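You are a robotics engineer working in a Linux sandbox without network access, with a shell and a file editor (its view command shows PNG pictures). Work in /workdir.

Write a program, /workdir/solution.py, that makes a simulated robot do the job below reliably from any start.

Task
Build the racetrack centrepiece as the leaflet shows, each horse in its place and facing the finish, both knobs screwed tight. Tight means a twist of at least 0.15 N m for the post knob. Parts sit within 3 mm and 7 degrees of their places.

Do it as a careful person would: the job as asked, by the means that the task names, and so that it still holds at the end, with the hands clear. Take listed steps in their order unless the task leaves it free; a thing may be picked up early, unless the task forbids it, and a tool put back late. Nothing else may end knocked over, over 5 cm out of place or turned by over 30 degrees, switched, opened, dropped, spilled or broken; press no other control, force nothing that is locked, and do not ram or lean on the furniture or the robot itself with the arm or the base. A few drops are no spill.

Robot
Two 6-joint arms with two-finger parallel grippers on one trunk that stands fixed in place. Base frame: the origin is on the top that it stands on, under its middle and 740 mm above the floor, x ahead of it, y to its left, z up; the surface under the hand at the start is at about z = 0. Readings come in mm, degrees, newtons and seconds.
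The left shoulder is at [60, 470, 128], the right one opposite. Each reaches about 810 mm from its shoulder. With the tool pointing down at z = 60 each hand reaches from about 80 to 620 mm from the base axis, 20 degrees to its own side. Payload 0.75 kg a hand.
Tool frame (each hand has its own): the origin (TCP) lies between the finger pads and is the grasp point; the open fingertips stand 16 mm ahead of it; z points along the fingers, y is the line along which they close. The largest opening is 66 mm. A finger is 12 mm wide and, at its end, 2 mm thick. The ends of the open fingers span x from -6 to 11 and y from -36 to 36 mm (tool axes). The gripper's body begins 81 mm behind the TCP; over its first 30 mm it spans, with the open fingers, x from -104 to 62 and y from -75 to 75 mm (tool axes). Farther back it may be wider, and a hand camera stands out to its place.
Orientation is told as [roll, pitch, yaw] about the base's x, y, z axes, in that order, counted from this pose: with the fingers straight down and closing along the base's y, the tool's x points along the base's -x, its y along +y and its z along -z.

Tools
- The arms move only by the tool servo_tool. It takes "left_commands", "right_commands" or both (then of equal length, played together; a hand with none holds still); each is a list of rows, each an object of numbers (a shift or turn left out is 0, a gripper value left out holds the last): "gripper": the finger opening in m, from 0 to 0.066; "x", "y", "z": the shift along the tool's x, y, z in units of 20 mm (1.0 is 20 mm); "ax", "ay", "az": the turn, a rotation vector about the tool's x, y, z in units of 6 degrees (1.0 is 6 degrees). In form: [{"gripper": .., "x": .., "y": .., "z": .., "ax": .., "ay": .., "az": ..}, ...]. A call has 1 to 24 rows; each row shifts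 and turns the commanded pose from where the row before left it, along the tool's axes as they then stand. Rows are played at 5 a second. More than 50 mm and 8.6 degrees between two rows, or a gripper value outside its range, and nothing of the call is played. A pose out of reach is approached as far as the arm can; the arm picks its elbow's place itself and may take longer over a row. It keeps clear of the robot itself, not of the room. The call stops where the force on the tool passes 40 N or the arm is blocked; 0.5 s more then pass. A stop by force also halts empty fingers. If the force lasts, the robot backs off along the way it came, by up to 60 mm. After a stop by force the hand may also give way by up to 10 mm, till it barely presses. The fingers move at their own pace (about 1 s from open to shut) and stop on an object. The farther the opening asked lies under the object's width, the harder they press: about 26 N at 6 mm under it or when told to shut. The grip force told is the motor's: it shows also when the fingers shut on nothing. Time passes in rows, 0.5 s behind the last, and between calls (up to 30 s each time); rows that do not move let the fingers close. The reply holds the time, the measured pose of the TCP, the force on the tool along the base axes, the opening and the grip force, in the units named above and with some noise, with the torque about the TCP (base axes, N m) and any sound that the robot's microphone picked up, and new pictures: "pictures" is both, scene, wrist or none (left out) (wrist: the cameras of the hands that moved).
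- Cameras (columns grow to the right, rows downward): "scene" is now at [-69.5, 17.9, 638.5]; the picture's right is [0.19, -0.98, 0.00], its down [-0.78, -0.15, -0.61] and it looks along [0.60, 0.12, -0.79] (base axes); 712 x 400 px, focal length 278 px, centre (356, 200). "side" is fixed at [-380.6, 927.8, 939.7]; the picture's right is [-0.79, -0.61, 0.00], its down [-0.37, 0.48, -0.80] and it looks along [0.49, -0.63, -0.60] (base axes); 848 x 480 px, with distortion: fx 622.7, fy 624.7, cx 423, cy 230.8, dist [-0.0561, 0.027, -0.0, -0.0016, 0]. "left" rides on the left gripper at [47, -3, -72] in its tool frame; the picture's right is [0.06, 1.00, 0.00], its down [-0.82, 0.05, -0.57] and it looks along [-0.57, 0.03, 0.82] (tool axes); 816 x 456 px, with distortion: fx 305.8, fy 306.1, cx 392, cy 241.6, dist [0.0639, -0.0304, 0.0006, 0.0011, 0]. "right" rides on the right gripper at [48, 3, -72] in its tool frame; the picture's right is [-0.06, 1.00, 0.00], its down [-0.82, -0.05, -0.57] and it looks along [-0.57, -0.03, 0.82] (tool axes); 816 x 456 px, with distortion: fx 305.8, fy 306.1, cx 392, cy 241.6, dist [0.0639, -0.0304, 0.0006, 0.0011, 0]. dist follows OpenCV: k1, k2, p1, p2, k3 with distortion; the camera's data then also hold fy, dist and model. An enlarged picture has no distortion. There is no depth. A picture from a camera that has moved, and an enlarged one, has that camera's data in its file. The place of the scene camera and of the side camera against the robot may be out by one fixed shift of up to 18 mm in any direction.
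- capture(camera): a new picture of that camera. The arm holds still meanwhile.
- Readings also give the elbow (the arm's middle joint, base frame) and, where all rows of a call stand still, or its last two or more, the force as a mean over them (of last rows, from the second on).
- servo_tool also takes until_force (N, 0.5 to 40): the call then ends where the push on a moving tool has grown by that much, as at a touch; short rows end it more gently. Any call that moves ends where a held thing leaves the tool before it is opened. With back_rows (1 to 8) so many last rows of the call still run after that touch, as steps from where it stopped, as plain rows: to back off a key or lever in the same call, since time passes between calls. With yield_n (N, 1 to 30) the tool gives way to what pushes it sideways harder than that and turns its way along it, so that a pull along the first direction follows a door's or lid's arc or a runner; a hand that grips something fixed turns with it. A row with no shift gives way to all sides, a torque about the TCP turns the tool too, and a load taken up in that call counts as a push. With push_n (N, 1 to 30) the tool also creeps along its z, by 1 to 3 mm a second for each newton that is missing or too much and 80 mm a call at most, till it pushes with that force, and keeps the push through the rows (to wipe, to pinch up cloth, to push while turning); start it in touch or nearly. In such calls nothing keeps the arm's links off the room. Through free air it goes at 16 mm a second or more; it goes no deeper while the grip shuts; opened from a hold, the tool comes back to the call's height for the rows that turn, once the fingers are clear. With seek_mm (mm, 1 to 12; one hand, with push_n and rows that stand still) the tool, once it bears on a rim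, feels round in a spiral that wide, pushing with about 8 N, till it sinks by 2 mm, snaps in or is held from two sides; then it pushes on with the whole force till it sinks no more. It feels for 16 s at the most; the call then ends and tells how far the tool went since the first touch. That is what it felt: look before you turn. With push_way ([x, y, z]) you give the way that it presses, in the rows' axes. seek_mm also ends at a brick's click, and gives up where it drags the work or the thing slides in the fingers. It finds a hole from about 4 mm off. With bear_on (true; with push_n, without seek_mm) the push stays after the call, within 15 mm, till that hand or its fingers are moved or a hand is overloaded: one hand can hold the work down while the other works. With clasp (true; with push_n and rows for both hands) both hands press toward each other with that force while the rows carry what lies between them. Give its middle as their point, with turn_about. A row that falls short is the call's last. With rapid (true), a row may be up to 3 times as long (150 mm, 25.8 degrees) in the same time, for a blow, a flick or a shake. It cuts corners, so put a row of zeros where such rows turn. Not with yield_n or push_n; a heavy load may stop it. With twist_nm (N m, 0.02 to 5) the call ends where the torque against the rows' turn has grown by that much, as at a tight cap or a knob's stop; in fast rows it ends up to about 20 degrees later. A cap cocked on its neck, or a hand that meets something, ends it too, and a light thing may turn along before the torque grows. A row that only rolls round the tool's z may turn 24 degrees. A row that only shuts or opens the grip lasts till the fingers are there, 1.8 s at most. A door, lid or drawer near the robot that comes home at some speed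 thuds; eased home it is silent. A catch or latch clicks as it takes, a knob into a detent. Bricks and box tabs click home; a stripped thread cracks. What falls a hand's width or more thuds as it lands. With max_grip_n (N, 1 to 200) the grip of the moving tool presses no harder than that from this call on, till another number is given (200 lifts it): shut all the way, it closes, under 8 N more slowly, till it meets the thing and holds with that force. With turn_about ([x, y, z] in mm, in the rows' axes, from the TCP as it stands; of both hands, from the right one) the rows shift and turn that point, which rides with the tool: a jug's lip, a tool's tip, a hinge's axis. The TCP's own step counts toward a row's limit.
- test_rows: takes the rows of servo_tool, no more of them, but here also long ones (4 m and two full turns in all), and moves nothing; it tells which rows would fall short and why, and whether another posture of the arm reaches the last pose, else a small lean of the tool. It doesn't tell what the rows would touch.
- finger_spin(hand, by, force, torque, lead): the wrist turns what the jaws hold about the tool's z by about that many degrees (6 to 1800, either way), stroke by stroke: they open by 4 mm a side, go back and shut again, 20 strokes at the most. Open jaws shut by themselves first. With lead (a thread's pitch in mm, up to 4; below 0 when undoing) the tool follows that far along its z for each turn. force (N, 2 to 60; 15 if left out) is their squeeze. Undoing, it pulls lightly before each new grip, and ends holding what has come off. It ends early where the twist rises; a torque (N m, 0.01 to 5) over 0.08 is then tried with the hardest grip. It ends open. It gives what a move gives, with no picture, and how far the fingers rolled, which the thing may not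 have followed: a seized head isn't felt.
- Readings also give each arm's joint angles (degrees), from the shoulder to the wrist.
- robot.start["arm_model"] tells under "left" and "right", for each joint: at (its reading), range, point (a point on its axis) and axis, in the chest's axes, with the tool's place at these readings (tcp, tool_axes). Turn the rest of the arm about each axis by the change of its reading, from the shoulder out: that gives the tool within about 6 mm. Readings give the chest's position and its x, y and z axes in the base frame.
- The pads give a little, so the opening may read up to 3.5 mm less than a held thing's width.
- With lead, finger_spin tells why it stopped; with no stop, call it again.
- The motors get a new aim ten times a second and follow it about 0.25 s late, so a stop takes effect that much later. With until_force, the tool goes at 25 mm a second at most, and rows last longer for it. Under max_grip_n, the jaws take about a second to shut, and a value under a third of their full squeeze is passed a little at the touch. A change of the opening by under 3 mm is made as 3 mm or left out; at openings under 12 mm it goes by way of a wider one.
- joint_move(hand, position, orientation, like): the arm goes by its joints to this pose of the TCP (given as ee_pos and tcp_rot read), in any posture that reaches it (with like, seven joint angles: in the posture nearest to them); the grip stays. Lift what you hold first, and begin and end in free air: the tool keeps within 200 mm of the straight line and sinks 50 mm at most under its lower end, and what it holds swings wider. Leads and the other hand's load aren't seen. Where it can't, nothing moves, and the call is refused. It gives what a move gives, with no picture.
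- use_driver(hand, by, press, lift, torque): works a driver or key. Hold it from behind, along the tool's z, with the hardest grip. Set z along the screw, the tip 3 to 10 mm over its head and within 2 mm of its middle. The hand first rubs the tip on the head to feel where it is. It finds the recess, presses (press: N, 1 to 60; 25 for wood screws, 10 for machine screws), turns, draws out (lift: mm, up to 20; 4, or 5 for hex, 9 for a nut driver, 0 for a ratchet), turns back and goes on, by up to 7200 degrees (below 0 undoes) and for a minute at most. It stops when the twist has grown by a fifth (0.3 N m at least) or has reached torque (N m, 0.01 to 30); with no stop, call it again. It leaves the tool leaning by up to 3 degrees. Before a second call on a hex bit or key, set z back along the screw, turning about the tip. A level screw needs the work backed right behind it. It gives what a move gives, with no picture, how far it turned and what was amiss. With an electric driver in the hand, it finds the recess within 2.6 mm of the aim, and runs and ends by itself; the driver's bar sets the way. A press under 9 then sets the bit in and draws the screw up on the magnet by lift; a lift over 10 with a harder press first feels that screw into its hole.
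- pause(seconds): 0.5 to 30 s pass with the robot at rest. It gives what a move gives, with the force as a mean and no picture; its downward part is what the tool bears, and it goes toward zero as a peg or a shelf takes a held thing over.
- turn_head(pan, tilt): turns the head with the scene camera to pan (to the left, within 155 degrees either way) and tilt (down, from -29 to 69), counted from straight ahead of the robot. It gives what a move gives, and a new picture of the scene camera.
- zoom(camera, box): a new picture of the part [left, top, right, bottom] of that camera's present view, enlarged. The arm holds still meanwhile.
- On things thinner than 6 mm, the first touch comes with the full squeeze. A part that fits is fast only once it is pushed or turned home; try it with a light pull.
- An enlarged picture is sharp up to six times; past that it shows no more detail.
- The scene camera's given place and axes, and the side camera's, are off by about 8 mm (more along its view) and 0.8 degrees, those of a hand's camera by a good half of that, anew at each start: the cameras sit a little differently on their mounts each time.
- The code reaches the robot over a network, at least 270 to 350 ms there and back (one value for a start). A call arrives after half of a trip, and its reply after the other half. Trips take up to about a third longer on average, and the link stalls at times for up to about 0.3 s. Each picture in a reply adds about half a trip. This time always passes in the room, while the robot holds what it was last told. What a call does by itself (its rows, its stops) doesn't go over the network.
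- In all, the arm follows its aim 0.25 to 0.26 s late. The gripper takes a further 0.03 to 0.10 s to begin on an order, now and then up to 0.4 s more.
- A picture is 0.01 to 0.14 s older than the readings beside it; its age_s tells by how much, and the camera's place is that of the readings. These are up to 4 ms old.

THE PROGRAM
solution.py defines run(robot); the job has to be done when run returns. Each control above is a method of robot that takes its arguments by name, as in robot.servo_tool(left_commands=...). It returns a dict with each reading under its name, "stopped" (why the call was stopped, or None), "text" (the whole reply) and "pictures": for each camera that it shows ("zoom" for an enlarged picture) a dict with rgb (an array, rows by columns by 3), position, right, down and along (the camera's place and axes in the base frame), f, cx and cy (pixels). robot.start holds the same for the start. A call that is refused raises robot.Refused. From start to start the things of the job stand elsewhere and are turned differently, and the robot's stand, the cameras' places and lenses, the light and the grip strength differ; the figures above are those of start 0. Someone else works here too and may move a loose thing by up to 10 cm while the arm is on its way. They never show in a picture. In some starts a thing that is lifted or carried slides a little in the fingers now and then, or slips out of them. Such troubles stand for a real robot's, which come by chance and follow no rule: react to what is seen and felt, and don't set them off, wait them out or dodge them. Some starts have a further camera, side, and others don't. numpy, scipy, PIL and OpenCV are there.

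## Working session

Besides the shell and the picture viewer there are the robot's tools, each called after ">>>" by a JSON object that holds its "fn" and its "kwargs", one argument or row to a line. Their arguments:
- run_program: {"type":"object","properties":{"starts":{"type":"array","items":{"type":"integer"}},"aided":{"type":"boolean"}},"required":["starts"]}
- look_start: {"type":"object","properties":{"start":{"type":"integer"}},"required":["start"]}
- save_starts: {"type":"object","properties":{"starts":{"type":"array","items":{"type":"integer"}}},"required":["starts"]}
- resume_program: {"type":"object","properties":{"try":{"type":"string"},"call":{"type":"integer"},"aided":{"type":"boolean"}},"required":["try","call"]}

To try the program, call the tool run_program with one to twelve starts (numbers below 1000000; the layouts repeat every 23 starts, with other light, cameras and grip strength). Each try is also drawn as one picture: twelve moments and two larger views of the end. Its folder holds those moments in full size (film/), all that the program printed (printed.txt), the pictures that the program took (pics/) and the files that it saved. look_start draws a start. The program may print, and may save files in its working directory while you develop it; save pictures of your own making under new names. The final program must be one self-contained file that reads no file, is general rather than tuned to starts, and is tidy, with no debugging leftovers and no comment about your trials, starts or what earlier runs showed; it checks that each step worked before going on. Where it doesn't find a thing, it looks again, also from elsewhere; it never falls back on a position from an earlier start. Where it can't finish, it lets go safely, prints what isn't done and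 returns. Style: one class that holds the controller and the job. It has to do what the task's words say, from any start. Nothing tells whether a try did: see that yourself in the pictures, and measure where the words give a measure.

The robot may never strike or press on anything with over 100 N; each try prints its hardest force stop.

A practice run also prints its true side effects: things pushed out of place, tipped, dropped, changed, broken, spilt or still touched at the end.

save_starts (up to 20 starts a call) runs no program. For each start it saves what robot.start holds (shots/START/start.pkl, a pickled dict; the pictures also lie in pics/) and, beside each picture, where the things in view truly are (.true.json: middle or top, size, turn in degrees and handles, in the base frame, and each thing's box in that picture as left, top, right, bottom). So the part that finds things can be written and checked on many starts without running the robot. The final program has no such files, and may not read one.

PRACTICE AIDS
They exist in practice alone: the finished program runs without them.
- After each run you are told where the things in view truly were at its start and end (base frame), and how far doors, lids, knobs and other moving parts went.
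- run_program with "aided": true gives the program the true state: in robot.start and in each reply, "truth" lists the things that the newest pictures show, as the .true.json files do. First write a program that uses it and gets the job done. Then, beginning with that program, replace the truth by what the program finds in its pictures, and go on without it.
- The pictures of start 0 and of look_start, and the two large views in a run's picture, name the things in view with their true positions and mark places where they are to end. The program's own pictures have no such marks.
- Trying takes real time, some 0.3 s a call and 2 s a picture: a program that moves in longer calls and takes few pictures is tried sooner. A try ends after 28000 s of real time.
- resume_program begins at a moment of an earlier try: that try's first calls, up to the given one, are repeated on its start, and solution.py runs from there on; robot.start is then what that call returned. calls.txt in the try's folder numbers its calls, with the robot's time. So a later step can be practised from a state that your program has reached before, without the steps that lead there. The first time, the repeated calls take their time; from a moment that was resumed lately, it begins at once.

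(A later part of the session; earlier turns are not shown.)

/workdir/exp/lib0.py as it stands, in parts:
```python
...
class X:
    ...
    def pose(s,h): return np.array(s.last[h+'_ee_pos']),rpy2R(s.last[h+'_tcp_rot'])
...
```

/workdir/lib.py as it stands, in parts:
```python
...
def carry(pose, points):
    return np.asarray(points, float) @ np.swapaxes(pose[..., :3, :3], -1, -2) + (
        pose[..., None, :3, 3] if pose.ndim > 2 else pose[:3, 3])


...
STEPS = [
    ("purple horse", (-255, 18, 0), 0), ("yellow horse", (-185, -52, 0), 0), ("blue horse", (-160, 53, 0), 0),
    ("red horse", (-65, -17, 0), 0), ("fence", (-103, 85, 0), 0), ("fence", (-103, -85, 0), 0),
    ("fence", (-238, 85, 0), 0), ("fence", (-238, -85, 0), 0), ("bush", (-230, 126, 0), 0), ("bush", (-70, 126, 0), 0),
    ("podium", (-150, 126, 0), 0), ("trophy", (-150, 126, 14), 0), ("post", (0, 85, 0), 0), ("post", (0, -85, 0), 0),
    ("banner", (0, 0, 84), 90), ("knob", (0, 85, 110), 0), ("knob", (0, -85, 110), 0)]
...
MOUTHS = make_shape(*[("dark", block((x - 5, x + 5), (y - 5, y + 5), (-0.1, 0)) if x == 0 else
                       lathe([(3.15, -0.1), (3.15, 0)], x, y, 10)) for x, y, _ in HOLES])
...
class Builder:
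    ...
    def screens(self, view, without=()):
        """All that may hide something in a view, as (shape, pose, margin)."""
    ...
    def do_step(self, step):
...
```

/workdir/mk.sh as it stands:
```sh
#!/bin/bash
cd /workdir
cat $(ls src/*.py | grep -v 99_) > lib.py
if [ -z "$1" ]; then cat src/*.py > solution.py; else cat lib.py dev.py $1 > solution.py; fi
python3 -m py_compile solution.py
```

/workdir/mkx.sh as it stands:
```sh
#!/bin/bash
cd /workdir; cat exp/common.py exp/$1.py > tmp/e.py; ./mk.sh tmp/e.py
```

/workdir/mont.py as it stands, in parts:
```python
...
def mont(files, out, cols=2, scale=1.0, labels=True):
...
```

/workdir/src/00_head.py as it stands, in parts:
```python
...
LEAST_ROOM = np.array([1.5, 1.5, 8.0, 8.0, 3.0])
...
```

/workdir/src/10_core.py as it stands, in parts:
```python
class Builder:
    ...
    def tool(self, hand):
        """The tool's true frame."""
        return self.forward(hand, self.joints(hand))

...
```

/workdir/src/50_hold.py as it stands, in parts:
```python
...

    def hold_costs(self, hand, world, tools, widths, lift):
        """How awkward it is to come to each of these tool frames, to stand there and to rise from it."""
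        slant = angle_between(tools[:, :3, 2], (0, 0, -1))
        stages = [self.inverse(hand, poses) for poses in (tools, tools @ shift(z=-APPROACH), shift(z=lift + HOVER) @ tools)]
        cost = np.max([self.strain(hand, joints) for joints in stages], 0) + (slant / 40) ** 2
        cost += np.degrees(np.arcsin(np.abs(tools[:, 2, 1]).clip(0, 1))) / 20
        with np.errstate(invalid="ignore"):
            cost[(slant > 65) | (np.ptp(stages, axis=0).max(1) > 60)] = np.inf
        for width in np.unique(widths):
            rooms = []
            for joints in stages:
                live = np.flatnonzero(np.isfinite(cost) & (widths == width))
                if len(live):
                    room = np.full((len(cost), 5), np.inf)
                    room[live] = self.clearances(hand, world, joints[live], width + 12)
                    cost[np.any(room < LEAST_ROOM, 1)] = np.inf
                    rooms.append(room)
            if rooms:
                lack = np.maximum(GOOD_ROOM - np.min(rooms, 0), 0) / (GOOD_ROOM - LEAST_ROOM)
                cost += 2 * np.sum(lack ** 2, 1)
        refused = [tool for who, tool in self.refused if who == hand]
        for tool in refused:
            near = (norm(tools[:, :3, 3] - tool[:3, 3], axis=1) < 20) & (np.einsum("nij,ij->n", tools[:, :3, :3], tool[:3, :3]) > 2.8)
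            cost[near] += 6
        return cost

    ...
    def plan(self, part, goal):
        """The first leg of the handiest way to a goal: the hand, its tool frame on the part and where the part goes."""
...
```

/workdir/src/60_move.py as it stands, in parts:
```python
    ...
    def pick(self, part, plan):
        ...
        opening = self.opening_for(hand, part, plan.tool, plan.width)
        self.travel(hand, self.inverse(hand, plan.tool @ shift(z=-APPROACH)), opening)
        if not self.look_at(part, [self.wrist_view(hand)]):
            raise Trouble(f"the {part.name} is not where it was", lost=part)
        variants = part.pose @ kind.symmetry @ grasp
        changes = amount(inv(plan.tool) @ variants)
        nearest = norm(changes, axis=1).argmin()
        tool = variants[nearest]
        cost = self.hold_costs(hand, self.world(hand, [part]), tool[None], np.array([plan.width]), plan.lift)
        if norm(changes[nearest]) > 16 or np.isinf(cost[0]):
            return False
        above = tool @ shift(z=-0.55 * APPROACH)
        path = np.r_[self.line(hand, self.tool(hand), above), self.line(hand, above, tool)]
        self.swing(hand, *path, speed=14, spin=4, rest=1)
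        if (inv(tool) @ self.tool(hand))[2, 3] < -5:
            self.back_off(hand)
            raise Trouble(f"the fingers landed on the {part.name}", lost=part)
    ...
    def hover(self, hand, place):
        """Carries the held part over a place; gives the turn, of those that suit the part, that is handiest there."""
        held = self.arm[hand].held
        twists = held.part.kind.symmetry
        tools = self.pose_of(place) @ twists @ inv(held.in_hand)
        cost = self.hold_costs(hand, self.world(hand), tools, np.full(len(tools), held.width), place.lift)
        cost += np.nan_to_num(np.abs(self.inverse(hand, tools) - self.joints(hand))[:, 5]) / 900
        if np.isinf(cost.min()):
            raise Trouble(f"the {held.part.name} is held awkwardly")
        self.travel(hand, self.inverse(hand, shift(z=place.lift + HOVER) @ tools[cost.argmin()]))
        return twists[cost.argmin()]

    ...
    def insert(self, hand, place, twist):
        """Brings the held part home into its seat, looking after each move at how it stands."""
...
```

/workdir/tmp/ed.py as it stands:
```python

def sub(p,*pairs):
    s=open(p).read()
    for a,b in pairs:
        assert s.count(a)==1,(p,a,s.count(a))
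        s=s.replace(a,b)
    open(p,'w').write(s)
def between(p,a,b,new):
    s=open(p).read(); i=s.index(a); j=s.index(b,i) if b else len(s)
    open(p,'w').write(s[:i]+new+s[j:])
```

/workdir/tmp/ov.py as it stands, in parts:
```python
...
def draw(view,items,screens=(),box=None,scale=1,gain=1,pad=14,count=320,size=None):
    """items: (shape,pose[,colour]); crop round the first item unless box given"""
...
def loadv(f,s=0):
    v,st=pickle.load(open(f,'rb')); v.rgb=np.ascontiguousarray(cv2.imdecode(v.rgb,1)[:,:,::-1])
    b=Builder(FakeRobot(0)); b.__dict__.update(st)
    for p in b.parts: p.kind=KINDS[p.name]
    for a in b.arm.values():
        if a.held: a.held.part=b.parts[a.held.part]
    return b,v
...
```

>>> {"fn": "run_program", "kwargs": {
  "starts": [24,27,29,31],
  "aided": true
}}

```text
start 24: the program ran to its end; ended at 413 s after 234 calls; force stops 0; side effects: none; picture: runs/013_start24/film.png
truly, at the start (base frame, mm): track fence middle [234.0, 364.0, 30.0], turned -91.0 degrees; track fence middle [284.0, 362.0, 30.0], turned -91.0 degrees; track fence middle [334.0, 361.0, 30.0], turned -91.0 degrees; track fence middle [384.0, 360.0, 30.0], turned -91.0 degrees; red racehorse middle [422.0, -205.0, 38.0], turned -93.0 degrees; blue racehorse middle [322.0, -199.0, 38.0], turned -93.0 degrees; yellow racehorse middle [472.0, -207.0, 38.0], turned -93.0 degrees; purple racehorse middle [372.0, -202.0, 38.0], turned -93.0 degrees; finish post middle [261.0, 463.0, 73.0], turned -91.0 degrees; finish post middle [341.0, 461.0, 73.0], turned -91.0 degrees; finish banner middle [615.0, -303.0, 13.0], turned -80.0 degrees; rose bush middle [595.0, -368.0, 13.0], turned -128.0 degrees; rose bush middle [115.0,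 -306.0, 26.0], turned -4.0 degrees; podium middle [223.0, -288.0, 16.0], turned -155.0 degrees; gold trophy middle [503.0, 529.0, 21.0], turned -90.0 degrees; post knob middle [333.0, 552.0, 12.0], turned 21.0 degrees
truly, at the end (base frame, mm): track fence middle [234.0, 364.0, 30.0], turned -91.0 degrees; track fence middle [284.0, 362.0, 30.0], turned -91.0 degrees; track fence middle [334.0, 361.0, 30.0], turned -91.0 degrees; track fence middle [384.0, 360.0, 30.0], turned -91.0 degrees; red racehorse middle [422.0, -205.0, 38.0], turned -93.0 degrees; blue racehorse middle [322.0, -199.0, 38.0], turned -93.0 degrees; yellow racehorse middle [472.0, -207.0, 38.0], turned -93.0 degrees; purple racehorse middle [372.0, -202.0, 38.0], turned -93.0 degrees; finish post middle [260.0, -42.0, 75.0], turned 176.0 degrees; finish post middle [430.0, -51.0, 75.0], turned -2.0 degrees; finish banner middle [345.0, -46.0, 118.0], turned 177.0 degrees; rose bush middle [595.0, -368.0, 13.0], turned -133.0 degrees; rose bush middle [115.0, -306.0, 26.0], turned -4.0 degrees; podium middle [223.0, -288.0, 16.0], turned -155.0 degrees; gold trophy middle [503.0, 529.0, 21.0], turned -90.0 degrees; post knob middle [121.0, -51.0, 12.0], turned 52.0 degrees
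FAIL the knob is not in its place
steps 3 t 411.9

start 27: the program ran to its end; ended at 255 s after 135 calls; force stops 0; side effects: none; picture: runs/013_start27/film.png
truly, at the start (base frame, mm): track fence middle [230.0, 304.0, 30.0], turned -89.0 degrees; track fence middle [280.0, 305.0, 30.0], turned -89.0 degrees; track fence middle [330.0, 306.0, 30.0], turned -89.0 degrees; track fence middle [380.0, 306.0, 30.0], turned -89.0 degrees; red racehorse middle [352.0, -278.0, 38.0], turned -89.0 degrees; blue racehorse middle [252.0, -280.0, 38.0], turned -89.0 degrees; yellow racehorse middle [402.0, -276.0, 38.0], turned -89.0 degrees; purple racehorse middle [302.0, -279.0, 38.0], turned -89.0 degrees; finish post middle [253.0, 405.0, 73.0], turned -89.0 degrees; finish post middle [333.0, 406.0, 73.0], turned -89.0 degrees; finish banner middle [536.0, -310.0, 13.0], turned 146.0 degrees; rose bush middle [180.0, -353.0, 26.0], turned 95.0 degrees; rose bush middle [542.0, -440.0, 26.0], turned 20.0 degrees; podium middle [312.0, -499.0, 16.0], turned 77.0 degrees; gold trophy middle [550.0, 304.0, 21.0], turned 4.0 degrees; post knob middle [469.0, 279.0, 12.0], turned -57.0 degrees
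truly, at the end (base frame, mm): track fence middle [230.0, 304.0, 30.0], turned -89.0 degrees; track fence middle [280.0, 305.0, 30.0], turned -89.0 degrees; track fence middle [330.0, 306.0, 30.0], turned -89.0 degrees; track fence middle [380.0, 306.0, 30.0], turned -89.0 degrees; red racehorse middle [352.0, -278.0, 38.0], turned -89.0 degrees; blue racehorse middle [252.0, -280.0, 38.0], turned -89.0 degrees; yellow racehorse middle [402.0, -276.0, 38.0], turned -89.0 degrees; purple racehorse middle [302.0, -279.0, 38.0], turned -89.0 degrees; finish post middle [245.0, -125.0, 75.0], turned -180.0 degrees; finish post middle [415.0, -121.0, 75.0], turned 3.0 degrees; finish banner middle [530.0, -224.0, 9.0], turned 166.0 degrees; rose bush middle [180.0, -353.0, 26.0], turned 95.0 degrees; rose bush middle [542.0, -440.0, 26.0], turned 20.0 degrees; podium middle [312.0, -499.0, 16.0], turned 77.0 degrees; gold trophy middle [550.0, 304.0, 21.0], turned 4.0 degrees; post knob middle [469.0, 279.0, 12.0], turned -57.0 degrees
FAIL the banner is not in its place
steps 2 t 249.2

start 29: the program ran to its end; ended at 441 s after 270 calls; force stops 0; side effects: none; picture: runs/013_start29/film.png
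truly, at the start (base frame, mm): track fence middle [172.0, 322.0, 30.0], turned -125.0 degrees; track fence middle [213.0, 294.0, 30.0], turned -125.0 degrees; track fence middle [254.0, 265.0, 30.0], turned -125.0 degrees; track fence middle [295.0, 236.0, 30.0], turned -125.0 degrees; red racehorse middle [315.0, -324.0, 38.0], turned -92.0 degrees; blue racehorse middle [215.0, -320.0, 38.0], turned -92.0 degrees; yellow racehorse middle [365.0, -326.0, 38.0], turned -92.0 degrees; purple racehorse middle [265.0, -322.0, 38.0], turned -92.0 degrees; finish post middle [250.0, 390.0, 73.0], turned -125.0 degrees; finish post middle [315.0, 344.0, 73.0], turned -125.0 degrees; finish banner middle [578.0, -354.0, 13.0], turned 115.0 degrees; rose bush middle [97.0, -266.0, 26.0], turned 48.0 degrees; rose bush middle [437.0, -307.0, 26.0], turned 124.0 degrees; podium middle [467.0, -391.0, 16.0], turned 17.0 degrees; gold trophy middle [451.0, 443.0, 21.0], turned 110.0 degrees; post knob middle [537.0, 362.0, 12.0], turned 128.0 degrees
truly, at the end (base frame, mm): track fence middle [172.0, 322.0, 30.0], turned -125.0 degrees; track fence middle [213.0, 294.0, 30.0], turned -125.0 degrees; track fence middle [254.0, 265.0, 30.0], turned -125.0 degrees; track fence middle [295.0, 236.0, 30.0], turned -125.0 degrees; red racehorse middle [315.0, -324.0, 38.0], turned -92.0 degrees; blue racehorse middle [215.0, -320.0, 38.0], turned -92.0 degrees; yellow racehorse middle [365.0, -326.0, 38.0], turned -92.0 degrees; purple racehorse middle [265.0, -322.0, 38.0], turned -92.0 degrees; finish post middle [218.0, -164.0, 75.0], turned 177.0 degrees; finish post middle [388.0, -171.0, 75.0], turned -2.0 degrees; finish banner middle [303.0, -168.0, 118.0], turned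 178.0 degrees; rose bush middle [97.0, -266.0, 26.0], turned 48.0 degrees; rose bush middle [437.0, -307.0, 26.0], turned 124.0 degrees; podium middle [467.0, -391.0, 16.0], turned 17.0 degrees; gold trophy middle [451.0, 443.0, 21.0], turned 110.0 degrees; post knob middle [117.0, -58.0, 12.0], turned 128.0 degrees
FAIL the knob is not in its place
steps 3 t 439.9

start 31: the program ran to its end; ended at 255 s after 134 calls; force stops 0; side effects: none; picture: runs/013_start31/film.png
truly, at the start (base frame, mm): track fence middle [187.0, 357.0, 30.0], turned -95.0 degrees; track fence middle [237.0, 353.0, 30.0], turned -95.0 degrees; track fence middle [286.0, 349.0, 30.0], turned -95.0 degrees; track fence middle [336.0, 345.0, 30.0], turned -95.0 degrees; red racehorse middle [265.0, -225.0, 38.0], turned -86.0 degrees; blue racehorse middle [165.0, -233.0, 38.0], turned -86.0 degrees; yellow racehorse middle [315.0, -221.0, 38.0], turned -86.0 degrees; purple racehorse middle [215.0, -229.0, 38.0], turned -86.0 degrees; finish post middle [220.0, 454.0, 73.0], turned -95.0 degrees; finish post middle [299.0, 448.0, 73.0], turned -95.0 degrees; finish banner middle [511.0, -332.0, 13.0], turned 6.0 degrees; rose bush middle [548.0, -262.0, 26.0], turned 149.0 degrees; rose bush middle [138.0, -330.0, 26.0], turned 32.0 degrees; podium middle [464.0, -223.0, 16.0], turned -118.0 degrees; gold trophy middle [415.0, 321.0, 21.0], turned -156.0 degrees; post knob middle [203.0, 542.0, 12.0], turned -66.0 degrees
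truly, at the end (base frame, mm): track fence middle [187.0, 356.0, 30.0], turned -94.0 degrees; track fence middle [236.0, 353.0, 30.0], turned -94.0 degrees; track fence middle [286.0, 349.0, 30.0], turned -94.0 degrees; track fence middle [336.0, 345.0, 30.0], turned -94.0 degrees; red racehorse middle [265.0, -225.0, 38.0], turned -86.0 degrees; blue racehorse middle [165.0, -233.0, 38.0], turned -86.0 degrees; yellow racehorse middle [315.0, -221.0, 38.0], turned -86.0 degrees; purple racehorse middle [215.0, -229.0, 38.0], turned -86.0 degrees; finish post middle [335.0, -72.0, 75.0], turned 92.0 degrees; finish post middle [165.0, -79.0, 75.0], turned -179.0 degrees; finish banner middle [250.0, -75.0, 118.0], turned 2.0 degrees; rose bush middle [548.0, -262.0, 26.0], turned 149.0 degrees; rose bush middle [138.0, -330.0, 26.0], turned 32.0 degrees; podium middle [464.0, -223.0, 16.0], turned -118.0 degrees; gold trophy middle [415.0, 321.0, 21.0], turned -156.0 degrees; post knob middle [203.0, 542.0, 12.0], turned -66.0 degrees
FAIL the knob is not in its place
steps 3 t 254.4
```

```bash
cd /workdir && cat > tmp/lg.sh <<'E'
#!/bin/bash
# brief log view
grep -v "^  board \|^  error\|^    far\|CHECKPOINT\|^  settle\|^  held\|\] pick\|\] put" $1/log.txt | cut -c1-${2:-150} | uniq
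E
chmod +x tmp/lg.sh; tmp/lg.sh runs/013_start24 330 | head -90
```

```text
board [349.83 -48.41  20.29  -0.    -0.   -93.63] 15
['bush', 'knob']
PLAN post left slant 30 cost 2.1 at [350.55 459.26  18.8 ] to [434.66 -53.79  20.29] t 77.8
  look post 0.57 1.00 [ 0.41 -1.77 -0.59  0.    0.    1.31]
  grip 14.9 of 16
  [46] OFF miss 0.75 height 26.09 [-0.24  0.73 26.05 -0.22 -0.28 -0.45]
  dip [-0.13  0.07  5.33] [2.0, -1.8, 1.4]
  [51] OFF miss 0.64 height 3.29 [-0.62  0.15  3.28 -0.51  0.07 -0.02]
  push [-0.04 -0.14  0.7 ] [-9.0, 10.9, 2.2]
  [55] OFF miss 0.11 height 0.66 [-0.04 -0.09  0.64 -0.06 -0.18 -0.1 ]
  put 0.74 [(119, 0.53), (198, 0.81), (215, 0.84)] [-0.02 -0.17  0.58 -0.07  0.02 -0.28]
  truth [430.0, -51.0, 75.0] -2.0 0 want [434.9 -53.8  74.8]
PLAN post left slant 8 cost 0.1 at [270.94 462.13  18.84] to [265.22 -43.17  20.29] t 139.7
  look post 0.73 1.00 [ 0.99 -2.64 -0.68  0.    0.    1.08]
  grip 14.9 of 16
  [71] OFF miss 1.45 height 22.35 [ 1.35 -0.1  22.34 -0.41 -0.12  1.02]
  dip [0.15 0.11 5.34] [-0.4, 0.3, 2.3]
  [76] OFF miss 0.41 height 5.52 [ 0.24 -0.27  5.49  0.   -0.2   0.12]
  push [-0.12 -1.07  0.54] [1.0, -2.8, 13.6]
  [80] OFF miss 0.43 height 0.79 [ 0.09 -0.18  0.77 -1.09 -0.12  0.16]
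  put 0.70 [(194, 0.67), (108, 0.82), (213, 0.65)] [ 0.08  0.07  0.89 -0.07 -0.1  -0.35]
  truth [260.0, -42.0, 75.0] 176.0 0 want [265.6 -43.2  74.8]
PLAN banner right slant 8 cost 2.7 at [ 620.6  -308.67   -2.56] to [350.44 -48.32 104.29] t 175.3
  look banner 0.92 0.75 [ 4.32  3.51  1.7   0.    0.   -0.03]
  grip 17.1 of 18
  [98] OFF miss 0.82 height 51.67 [-0.46 -0.48 51.55 -1.3  -0.08 -0.11]
  dip [-0.1   0.05 31.73] [5.3, 8.8, 1.8]
  [103] OFF miss 0.41 height 32.24 [ 0.15  0.3  32.18  0.67  0.04 -0.07]
  push [1.11 0.84 0.04] [-0.5, -0.5, 8.8]
  [107] OFF miss 0.84 height 1.31 [-0.09  0.68  1.06  1.08  0.17 -0.1 ]
  push [0.19 0.78 1.  ] [-4.6, -7.9, 2.8]
  [111] OFF miss 0.81 height 1.25 [ 0.03  0.75  0.92  0.39  0.23 -0.04]
  put 0.80 [(183, 0.89), (206, 0.69), (14, 0.89)] [-0.04 -0.08  1.15 -1.81  0.05 -0.18]
  truth [345.0, -46.0, 118.0] 177.0 0 want [350.1 -48.4 117.3]
PLAN knob left slant 43 cost 12.2 at [669.39 473.63   7.93] to [150.  60.   0.] t 222.1
  look knob 0.59 1.00 [-0.4  -0.07 -2.19  2.67 -0.   -0.82]
  search [(np.float64(0.71), array([  5.,   1.,  37., 173.,   2., -21.])), (np.float64(0.68), array([-0., -0., -5.,  2., -0., -1.]))]
PLAN knob left slant 12 cost 21.7 at [640.7  450.94  13.55] to [139.05  49.05  13.92] t 235.5
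  look knob 0.71 1.00 [ 1.34 -0.62  1.41 -0.13  0.   -0.01]
  search [(np.float64(0.85), array([ 3., -1.,  1., -0.,  0., -0.])), (np.float64(0.74), array([ 2., -1.,  1., -0.,  0., -0.]))]
  grip 23.2 of 25
  put 0.31 [(127, 0.31)] [ 0.42  1.24 -1.5  -0.75  0.39  0.11]
  truth [333.0, 552.0, 12.0] 21.0 87 want [150.   60.   13.1]
TROUBLE the knob does not sit
PLAN knob left slant 48 cost 17.3 at [133.51  54.24  12.91] to [150.  60.   0.] t 275.6
  look knob 0.85 1.00 [ 1.11 -0.53 -5.68 -1.41 -0.   -0.07]
  search [(np.float64(0.95), array([ 2., -1., -7., -1., -0., -0.])), (np.float64(0.85), array([ 1., -1., -6., -2., -0., -0.]))]
PLAN knob left slant 3 cost 20.9 at [358.71 555.5   12.76] to [109.05 -49.05  13.92] t 290.3
  look knob 0.80 1.00 [ 1.44 -0.66  2.74 -2.01  0.   -0.11]
  search [(np.float64(0.94), array([ 3., -1.,  2., -2.,  0., -0.])), (np.float64(0.81), array([ 2., -1.,  3., -2.,  0., -0.]))]
  grip 23.2 of 25
  put 0.19 [(124, 0.26), (52, 0.03)] [-0.73 -0.35 -0.62  0.18 -0.1   0.03]
  truth [121.0, -51.0, 12.0] 52.0 87 want [120.  -60.   13.1]
TROUBLE the knob does not sit
PLAN knob left slant 3 cost 21.1 at [129.3   49.02  11.7 ] to [139.05  49.05  13.92] t 325.4
  look knob 0.88 1.00 [ 0.2  -1.    5.69  0.4  -0.    0.02]
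  search [(np.float64(0.98), array([ 0., -1.,  6.,  0., -0.,  0.])), (np.float64(0.86), array([-0., -1.,  6.,  0., -0.,  0.]))]
  grip 22.6 of 25
  put 0.63 [(125, 0.68), (68, 0.51)] [ 0.45  2.84  0.5  -0.53 -1.21  0.36]
  truth [121.0, -51.0, 12.0] 52.0 87 want [150.   60.   13.1]
PLAN knob left slant 48 cost 16.9 at [139.05  49.05  13.92] to [150.  60.   0.] t 349.1
  look knob 0.82 1.00 [ 1.82  3.57 -4.3  -0.47 -0.   -0.02]
  search [(np.float64(0.94), array([ 2.,  4., -6., -1.,  0., -0.])), (np.float64(0.75), array([  8.,   2.,  -2.,  -4., -20.,   0.]))]
PLAN knob left slant 3 cost 21.1 at [132.48  47.54  11.72] to [139.05  49.05  13.92] t 355.3
  look knob 0.86 1.00 [ 0.32 -1.06  4.92 -0.02  0.   -0.  ]
  search [(np.float64(0.97), array([ 1., -1.,  5., -0.,  0., -0.])), (np.float64(0.85), array([-0., -1.,  5.,  0.,  0.,  0.]))]
  grip 22.6 of 25
  put 0.73 [(122, 0.71), (80, 0.75)] [ 1.38  0.78  1.53 -0.12 -1.78  0.32]
  truth [121.0, -51.0, 12.0] 52.0 87 want [150.   60.   13.1]
PLAN knob left slant 48 cost 16.9 at [139.05  49.05  13.92] to [150.  60.   0.] t 377.4
  look knob 0.81 1.00 [ 1.99  1.65 -3.91 -1.38  0.   -0.07]
  search [(np.float64(0.93), array([ 3.,  2., -5., -1.,  0., -0.])), (np.float64(0.83), array([ 3.,  2., -5., -1.,  0., -0.]))]
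PLAN knob left slant 3 cost 21.1 at [134.11  46.43  11.52] to [139.05  49.05  13.92] t 383.5
  look knob 0.86 1.00 [ 0.33 -1.77  5.42  0.18  0.    0.01]
  search [(np.float64(0.96), array([ 1., -2.,  5.,  0.,  0.,  0.])), (np.float64(0.85), array([-0., -2.,  6.,  0.,  0.,  0.]))]
  grip 22.9 of 25
  put 0.67 [(122, 0.83), (77, 0.43)] [ 3.1  -0.01  0.05 -1.18 -1.2   0.36]
  truth [121.0, -51.0, 12.0] 52.0 87 want [150.   60.   13.1]
PLAN knob left slant 48 cost 16.9 at [139.05  49.05  13.92] to [150.  60.   0.] t 405.8
  look knob 0.83 1.00 [ 2.03  1.14 -2.29 -1.53  0.   -0.08]
  search [(np.float64(0.95), array([ 3.,  1., -3., -2.,  0., -0.])), (np.float64(0.85), array([ 3.,  1., -3., -2.,  0., -0.]))]
FAIL the knob is not in its place
real 561 cpu 63
```

```bash
cd /workdir && for s in 27 29 31; do echo == $s; tmp/lg.sh runs/013_start$s 130 | grep -v "search\|  grip\|  push\|  put" | head -48; done
```

```text
== 27
board [ 332.08 -122.95   19.99    0.      0.    -88.45] 15
[]
PLAN post left slant 45 cost 3.4 at [334.06 405.61  18.15] to [ 417.05 -120.65   19.99] t 83.3
  look post 0.63 1.00 [-0.67 -2.13 -0.8   0.    0.    0.53]
  [47] OFF miss 1.77 height 25.41 [ 0.33  1.58 25.38  0.12  0.22 -1.21]
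  dip [ 0.43 -1.48 11.68] [-2.9, 3.7, 4.8]
  [55] OFF miss 1.37 height 11.11 [ 0.77 -1.02 11.04  0.03 -0.56 -0.37]
  dip [ 0.64 -2.33 10.31] [-0.9, 1.2, 5.3]
  [63] OFF miss 0.44 height 10.28 [ 0.04 -0.64 10.25  1.27  0.16 -0.34]
  dip [-0.   -0.62 10.49] [-2.0, 1.9, 4.1]
  [72] OFF miss 0.88 height 10.61 [ 0.43 -0.67 10.57 -0.28 -0.28  0.12]
  dip [-0.3   0.31  5.67] [1.3, -2.1, 2.7]
  [79] OFF miss 0.06 height 5.74 [-0.08  0.09  5.7  -0.35 -0.34 -0.22]
  [83] OFF miss 0.22 height 0.55 [-0.03 -0.31  0.54  0.65  0.07 -0.3 ]
  truth [415.0, -121.0, 75.0] 3.0 0 want [ 417.4 -120.7   74.5]
PLAN post left slant 30 cost 1.6 at [254.06 404.41  18.07] to [ 247.46 -125.39   19.99] t 181.7
  look post 0.74 1.00 [ 0.24 -0.04 -0.26  0.    0.   -0.35]
  [99] OFF miss 1.47 height 24.89 [ 0.49 -1.31 24.89 -0.04  0.   -0.3 ]
  dip [0.09 0.16 5.68] [0.4, -1.5, 1.8]
  [104] OFF miss 0.90 height 5.21 [ 0.25 -0.72  5.19 -0.19 -0.22  0.7 ]
  [108] OFF miss 0.61 height 0.27 [ 0.34 -0.35  0.24 -0.34 -0.23  0.52]
  truth [245.0, -125.0, 75.0] -180.0 0 want [ 247.8 -125.3   74.5]
PLAN banner right slant 0 cost 0.1 at [ 540.   -309.58   -0.9 ] to [ 332.73 -122.82  103.99] t 219.6
  look banner 0.95 0.72 [ 1.18  1.17 -0.49  0.    0.    0.16]
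STOP 122 servo_tool stopped in row 8 (right hand): the held thing left the tool; the commanded pose is now the measured one
  truth [530.0, -224.0, 9.0] 166.0 90 want [ 332.7 -122.8  117. ]
TROUBLE the banner slipped out
TROUBLE no plan
FAIL the banner is not in its place
real 359 cpu 46
== 29
board [ 307.31 -167.78   20.09   -0.     -0.    -91.64] 14
[]
PLAN post left slant 30 cost 5.9 at [314.2  344.51  18.1 ] to [ 222.34 -165.35   20.09] t 80.1
  look post 0.64 1.00 [ 0.42  0.43 -0.49  0.    0.    2.74]
  [46] OFF miss 1.09 height 24.10 [ 0.8   0.28 23.98  0.25 -0.97  0.99]
  dip [-0.08  1.01  5.63] [0.0, -2.2, 2.2]
  [51] OFF miss 1.09 height 5.40 [-0.47  0.92  5.36  0.11  0.33  0.05]
  [55] OFF miss 0.85 height 0.44 [-0.25  0.72  0.42  0.41  0.17 -0.06]
  truth [218.0, -165.0, 75.0] -4.0 0 want [ 223.  -165.3   74.6]
PLAN post right slant 0 cost 0.1 at [ 223.03 -165.29   20.09] to [ 392.95 -170.25   20.09] t 137.0
  look post 0.83 1.00 [-1.03  0.4  -0.56  0.    0.   -0.77]
  [74] OFF miss 3.59 height 24.59 [ 2.98  1.53 24.49  0.46 -0.85 -0.27]
  dip [ 1.62 -0.11 11.82] [2.9, 1.6, 16.2]
  [80] OFF miss 1.12 height 11.00 [-0.63 -0.63 10.82 -0.05  1.46  0.42]
  dip [-0.73 -0.8   4.96] [0.8, 0.4, 4.1]
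  [88] OFF miss 0.32 height 5.60 [-0.33  0.02  5.54  0.92 -0.47 -0.15]
  [92] OFF miss 0.31 height 0.68 [-0.36 -0.16  0.62  0.19 -0.42 -0.19]
  truth [388.0, -172.0, 75.0] -2.0 0 want [ 392.4 -170.2   74.6]
PLAN post left slant 30 cost 1.8 at [248.7  390.05  17.9 ] to [ 222.43 -165.27   20.09] t 184.9
  look post 0.75 1.00 [ 0.64  4.12 -0.38  0.    0.    0.94]
  [110] OFF miss 3.29 height 27.20 [-0.32 -3.24 27.12 -0.06  0.6  -0.09]
  dip [-0.1  0.4  7.6] [3.4, -11.2, 0.2]
  [116] OFF miss 0.99 height 7.44 [ 0.39 -0.75  7.42 -0.62  0.13  0.37]
  [120] OFF miss 0.56 height 0.59 [ 0.4  -0.41  0.59  0.1  -0.02 -0.  ]
  truth [218.0, -165.0, 75.0] 177.0 0 want [ 222.9 -165.3   74.6]
PLAN banner right slant 0 cost 0.2 at [ 587.51 -352.12   -2.89] to [ 307.85 -167.68  104.09] t 222.7
  look banner 0.84 0.70 [-0.95  5.71 -0.45  0.    0.    0.23]
  [138] OFF miss 0.50 height 50.60 [ 0.43  0.2  50.29  0.69  0.21  0.06]
  dip [ 0.02  0.52 35.  ] [0.2, 0.2, 12.7]
  [143] OFF miss 1.26 height 35.66 [ 1.2   0.22 35.53  0.15 -0.09 -0.08]
  dip [-0.66 -0.52 28.52] [1.0, 1.2, 2.1]
  [151] OFF miss 0.62 height 28.32 [ 0.51  0.3  28.21 -0.08 -0.07 -0.03]
  [155] OFF miss 0.87 height 4.25 [ 0.43  0.41  2.67  0.03 -1.07 -0.23]
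  [159] OFF miss 0.75 height 1.37 [-0.53  0.07  1.14 -0.18 -0.15 -0.32]
  truth [303.0, -168.0, 118.0] 178.0 0 want [ 307.4 -167.6  117.1]
PLAN knob left slant 3 cost 18.0 at [525.13 376.3   13.18] to [130.95 -49.05  13.92] t 277.1
  look knob 0.78 1.00 [ 1.06  1.43  2.98  5.33 -0.    0.28]
  truth [114.0, -56.0, 12.0] 125.0 87 want [120.  -60.   13.1]
PLAN knob left slant 48 cost 12.8 at [539.95 274.    13.31] to [120.  60.   0.] t 310.4
  look knob 0.10 1.00 [-0.8  -2.46 -1.51 -3.73  0.   -0.2 ]
TROUBLE the knob is not where it was
PLAN knob right slant 48 cost 13.9 at [130.95 -49.05  13.92] to [120. -60.   0.] t 319.8
  look knob 0.76 1.00 [ 1.48 -5.67 -3.99  2.    0.    0.1 ]
PLAN knob right slant 3 cost 18.1 at [131.12 -40.34  11.48] to [130.95 -49.05  13.92] t 331.1
  look knob 0.87 1.00 [0.31 2.2  5.   0.46 0.   0.02]
  truth [116.0, -60.0, 12.0] 121.0 87 want [120.  -60.   13.1]
PLAN knob right slant 48 cost 13.9 at [130.95 -49.05  13.92] to [120. -60.   0.] t 353.5
  look knob 0.75 1.00 [ 1.47 -0.57 -2.02 -0.78  0.   -0.04]
== 31
board [250.19 -75.64  19.66   0.     0.   -87.87] 15
[]
PLAN post left slant 15 cost 1.3 at [220.96 453.12  19.19] to [335.13 -72.48  19.66] t 80.4
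  look post 0.68 1.00 [-2.37  1.06 -0.46  0.    0.    1.17]
  [48] OFF miss 0.45 height 26.60 [-0.37 -0.27 26.58  0.6   0.1   0.42]
  dip [ 0.48 -0.23 10.47] [6.3, -9.5, 0.8]
  [56] OFF miss 0.71 height 10.27 [-0.42 -0.41 10.21 -0.05  0.52  0.57]
  dip [-0.12 -0.01  6.55] [6.5, -12.5, 1.8]
  [65] OFF miss 0.45 height 6.38 [ 0.12  0.34  6.37  0.22 -0.02 -0.48]
  [69] OFF miss 0.27 height 0.31 [-0.23  0.03  0.29  0.09  0.19 -0.12]
  truth [335.0, -72.0, 75.0] 92.0 0 want [335.3 -72.5  74.2]
PLAN post left slant 8 cost 0.1 at [301.96 448.    17.62] to [165.4  -78.86  19.66] t 159.7
  look post 0.83 1.00 [-0.69 -0.26  0.1   0.    0.    2.05]
  [85] OFF miss 0.31 height 21.96 [ 0.29 -0.06 21.94 -0.08  0.21  0.77]
  dip [-0.32  0.43  4.58] [0.4, 0.7, 1.4]
  [93] OFF miss 0.44 height 4.56 [ 0.41 -0.03  4.56  0.54 -0.03  0.57]
  [97] OFF miss 0.49 height 0.71 [ 0.31  0.3   0.71  0.14 -0.01  0.42]
  truth [165.0, -79.0, 75.0] -179.0 0 want [165.9 -78.9  74.2]
PLAN banner right slant 0 cost 0.1 at [ 513.21 -334.57   -3.21] to [250.81 -75.45 103.66] t 198.8
  look banner 0.91 0.75 [ 3.39  2.35  1.68  0.    0.   -0.07]
  [115] OFF miss 1.60 height 50.54 [-1.43 -0.65 49.78 -0.86 -0.51  0.04]
  dip [ 0.32 -1.08 30.03] [-0.6, -0.7, 1.0]
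  [120] OFF miss 1.14 height 30.06 [ 0.4  -0.96 29.85 -0.28  0.14  0.06]
  [124] OFF miss 0.63 height 0.92 [-0.27  0.39  0.81  0.17 -0.07 -0.12]
  truth [250.0, -75.0, 118.0] 2.0 0 want [250.2 -75.7 116.7]
PLAN knob left slant 48 cost 15.7 at [209.73 525.18  14.4 ] to [480. 450.   0.] t 242.0
  look knob 0.47 1.00 [ 1.5   2.91  4.45 13.42  0.    0.7 ]
TROUBLE no plan
FAIL the knob is not in its place
real 384 cpu 51
```

```bash
cd /workdir
python3 - <<'E'
import sys; sys.path.insert(0,'tmp')
from ed import *
sub('src/50_hold.py',('def hold_costs(self, hand, world, tools, widths, lift):','def hold_costs(self, hand, world, tools, widths, lift, leeway=0.0):'),
 ('cost[np.any(room < LEAST_ROOM, 1)] = np.inf','cost[np.any(room < LEAST_ROOM * (1 - leeway) - leeway, 1)] = np.inf'))
sub('src/60_move.py',('np.array([plan.width]), plan.lift)','np.array([plan.width]), plan.lift, 0.7)'),('held.width), place.lift)','held.width), place.lift, 0.7)'))
E
grep CHECK runs/013_start29/log.txt
cat > exp/e11.py <<'E'
RESUME='/workdir/runs/013_start29/state_s3.pkl'
def main(b):
    for step in STEPS[15:]: b.do_step(step)
E
./mkx.sh e11
```

```text
CHECKPOINT survey call 35 t 80.1
CHECKPOINT s1 call 97 t 184.9
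CHECKPOINT s2 call 125 t 222.7
CHECKPOINT s3 call 164 t 277.1
```

>>> {"fn": "resume_program", "kwargs": {
  "try": "013_start29",
  "call": 164,
  "aided": true
}}

```text
start 29: the program ran to its end; ended at 338 s after 32 calls; force stops 0; side effects: rt knob0 is still touched; picture: runs/014_start29/film.png
truly, at the start (base frame, mm): track fence middle [172.0, 322.0, 30.0], turned -125.0 degrees; track fence middle [213.0, 294.0, 30.0], turned -125.0 degrees; track fence middle [254.0, 265.0, 30.0], turned -125.0 degrees; track fence middle [295.0, 236.0, 30.0], turned -125.0 degrees; red racehorse middle [315.0, -324.0, 38.0], turned -92.0 degrees; blue racehorse middle [215.0, -320.0, 38.0], turned -92.0 degrees; yellow racehorse middle [365.0, -326.0, 38.0], turned -92.0 degrees; purple racehorse middle [265.0, -322.0, 38.0], turned -92.0 degrees; finish post middle [250.0, 390.0, 73.0], turned -125.0 degrees; finish post middle [315.0, 344.0, 73.0], turned -125.0 degrees; finish banner middle [578.0, -354.0, 13.0], turned 115.0 degrees; rose bush middle [97.0, -266.0, 26.0], turned 48.0 degrees; rose bush middle [437.0, -307.0, 26.0], turned 124.0 degrees; podium middle [467.0, -391.0, 16.0], turned 17.0 degrees; gold trophy middle [451.0, 443.0, 21.0], turned 110.0 degrees; post knob middle [537.0, 362.0, 12.0], turned 128.0 degrees
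truly, at the end (base frame, mm): track fence middle [172.0, 322.0, 30.0], turned -125.0 degrees; track fence middle [213.0, 294.0, 30.0], turned -125.0 degrees; track fence middle [254.0, 265.0, 30.0], turned -125.0 degrees; track fence middle [295.0, 236.0, 30.0], turned -125.0 degrees; red racehorse middle [315.0, -324.0, 38.0], turned -92.0 degrees; blue racehorse middle [215.0, -320.0, 38.0], turned -92.0 degrees; yellow racehorse middle [365.0, -326.0, 38.0], turned -92.0 degrees; purple racehorse middle [265.0, -322.0, 38.0], turned -92.0 degrees; finish post middle [218.0, -164.0, 75.0], turned 177.0 degrees; finish post middle [388.0, -171.0, 75.0], turned -2.0 degrees; finish banner middle [303.0, -168.0, 118.0], turned 178.0 degrees; rose bush middle [97.0, -266.0, 26.0], turned 48.0 degrees; rose bush middle [437.0, -307.0, 26.0], turned 124.0 degrees; podium middle [467.0, -391.0, 16.0], turned 17.0 degrees; gold trophy middle [451.0, 443.0, 21.0], turned 110.0 degrees; post knob middle [117.0, -59.0, 21.0], turned -22.0 degrees
CRASH (hand, shift(z=place.lift + HOVER) @ tools[cost.argmin()]))
    ~~~~~~~~~~~^^^^^^^^^^^^^^^^^^^^^^^^^^^^^^^^^^^^^^^^^^^^^^^^^^^^^^^^^^^^^^^^^^^^^^^^^^^^^^
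  File "solution.py", line 1158, in travel
    raise Trouble(f"no free way for the {hand} arm")
<run_path>.Trouble: no free way for the right arm
```

```bash
cd /workdir && cut -c1-170 runs/014_start29/log.txt | grep -v "^  File\|^    [a-z~^]" | tail -32; ls runs/014_start29/film runs/014_start29/v
```

```text
PLAN knob left slant 3 cost 18.0 at [525.13 376.3   13.18] to [130.95 -49.05  13.92] t 278.2
[166] pick
  look knob 0.79 1.00 [ 1.15  1.63  2.88  5.33 -0.    0.28]
  search [(np.float64(0.92), array([ 2.,  2.,  3.,  5., -0.,  0.])), (np.float64(0.8), array([ 2.,  2.,  3.,  5., -0.,  0.]))]
  settle [-0.46  0.23 -0.99] 0.52
  grip 22.2 of 25
[172] put
  held 0.83 [(85, 0.83)] [ 0.22  0.3  -3.4  -0.04 -2.29  0.02] [0.44 0.24 0.65 1.97 3.11 0.83]
  put 0.76 [(125, 0.76)] [ 6.   -0.    0.11  0.12 -0.58 -0.14]
  truth [117.0, -58.0, 12.0] 13.0 87 want [120.  -60.   13.1]
PLAN knob left slant 48 cost 12.8 at [539.95 274.    13.31] to [120.  60.   0.] t 310.3
[184] pick
  look knob 0.09 1.00 [-0.75 -3.11 -1.82 -5.39  0.   -0.28]
  search [(np.float64(0.39), array([-2., 44., 22., 27.,  0.,  1.])), (np.float64(0.21), array([-1., -3., -6., -6.,  0., -0.]))]
TROUBLE the knob is not where it was
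PLAN knob right slant 48 cost 13.9 at [130.95 -49.05  13.92] to [120. -60.   0.] t 319.8
[190] pick
  look knob 0.76 1.00 [ 1.89 -1.34 -4.38  0.07 -0.    0.  ]
  search [(np.float64(0.89), array([ 3., -1., -6.,  0.,  0.,  0.])), (np.float64(0.74), array([  8.,   1.,  -3.,   6., -20.,  -1.]))]
  settle [-1.84  0.46  1.62] 1.90
  grip 22.6 of 25
[196] put
  truth [117.0, -59.0, 21.0] -22.0 87 want [120.  -60.   15.5]
TROUBLE no free way for the right arm
Traceback (most recent call last):
<run_path>.Trouble: no free way for the right arm
real 81 cpu 6
runs/014_start29/film:
00_0s.png
01_23s.png
02_46s.png
03_68s.png
04_109s.png
05_131s.png
06_155s.png
07_183s.png
08_217s.png
09_256s.png
10_303s.png
11_338s.png

runs/014_start29/v:
0169_left.pkl
0176_left.pkl
0177_zscene.pkl
0178_zright.pkl
0182_left.pkl
0183_zscene.pkl
0184_zright.pkl
0188_left.pkl
0193_right.pkl
```

```bash
cd /workdir && cat > tmp/t15.py <<'E'
import sys,glob; sys.path.insert(0,'tmp')
from ov import *
ims=[]
for a in sys.argv[1:]:
    run,n=a.split(':'); f=glob.glob(f'runs/{run}/v/{int(n):04d}_*.pkl')[0]
    b,v=loadv(f); H,W=v.rgb.shape[:2]
    it=[(MOUTHS,b.board)]+[(a.held.part.kind.shape,b.tool(h)@a.held.in_hand,(0,255,255),1) for h,a in b.arm.items() if a.held]
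    it+=[(p.kind.shape,p.pose,(255,0,255),1) for p in b.parts if p.pose is not None and not any(a.held and a.held.part is p for a in b.arm.values()) and carry(inv(v.pose),p.pose[:3,3])[2]>30]
    ims.append(draw(v,it,b.screens(v),box=np.array([0,0,W,H]),size=(660,370),count=200))
mont(ims,'tmp/a.png',min(3,len(ims)))
E
python3 tmp/t15.py 013_start24:98 013_start24:111 013_start24:46 013_start29:138 013_start31:48 013_start27:47
```

```text
(no output)
```

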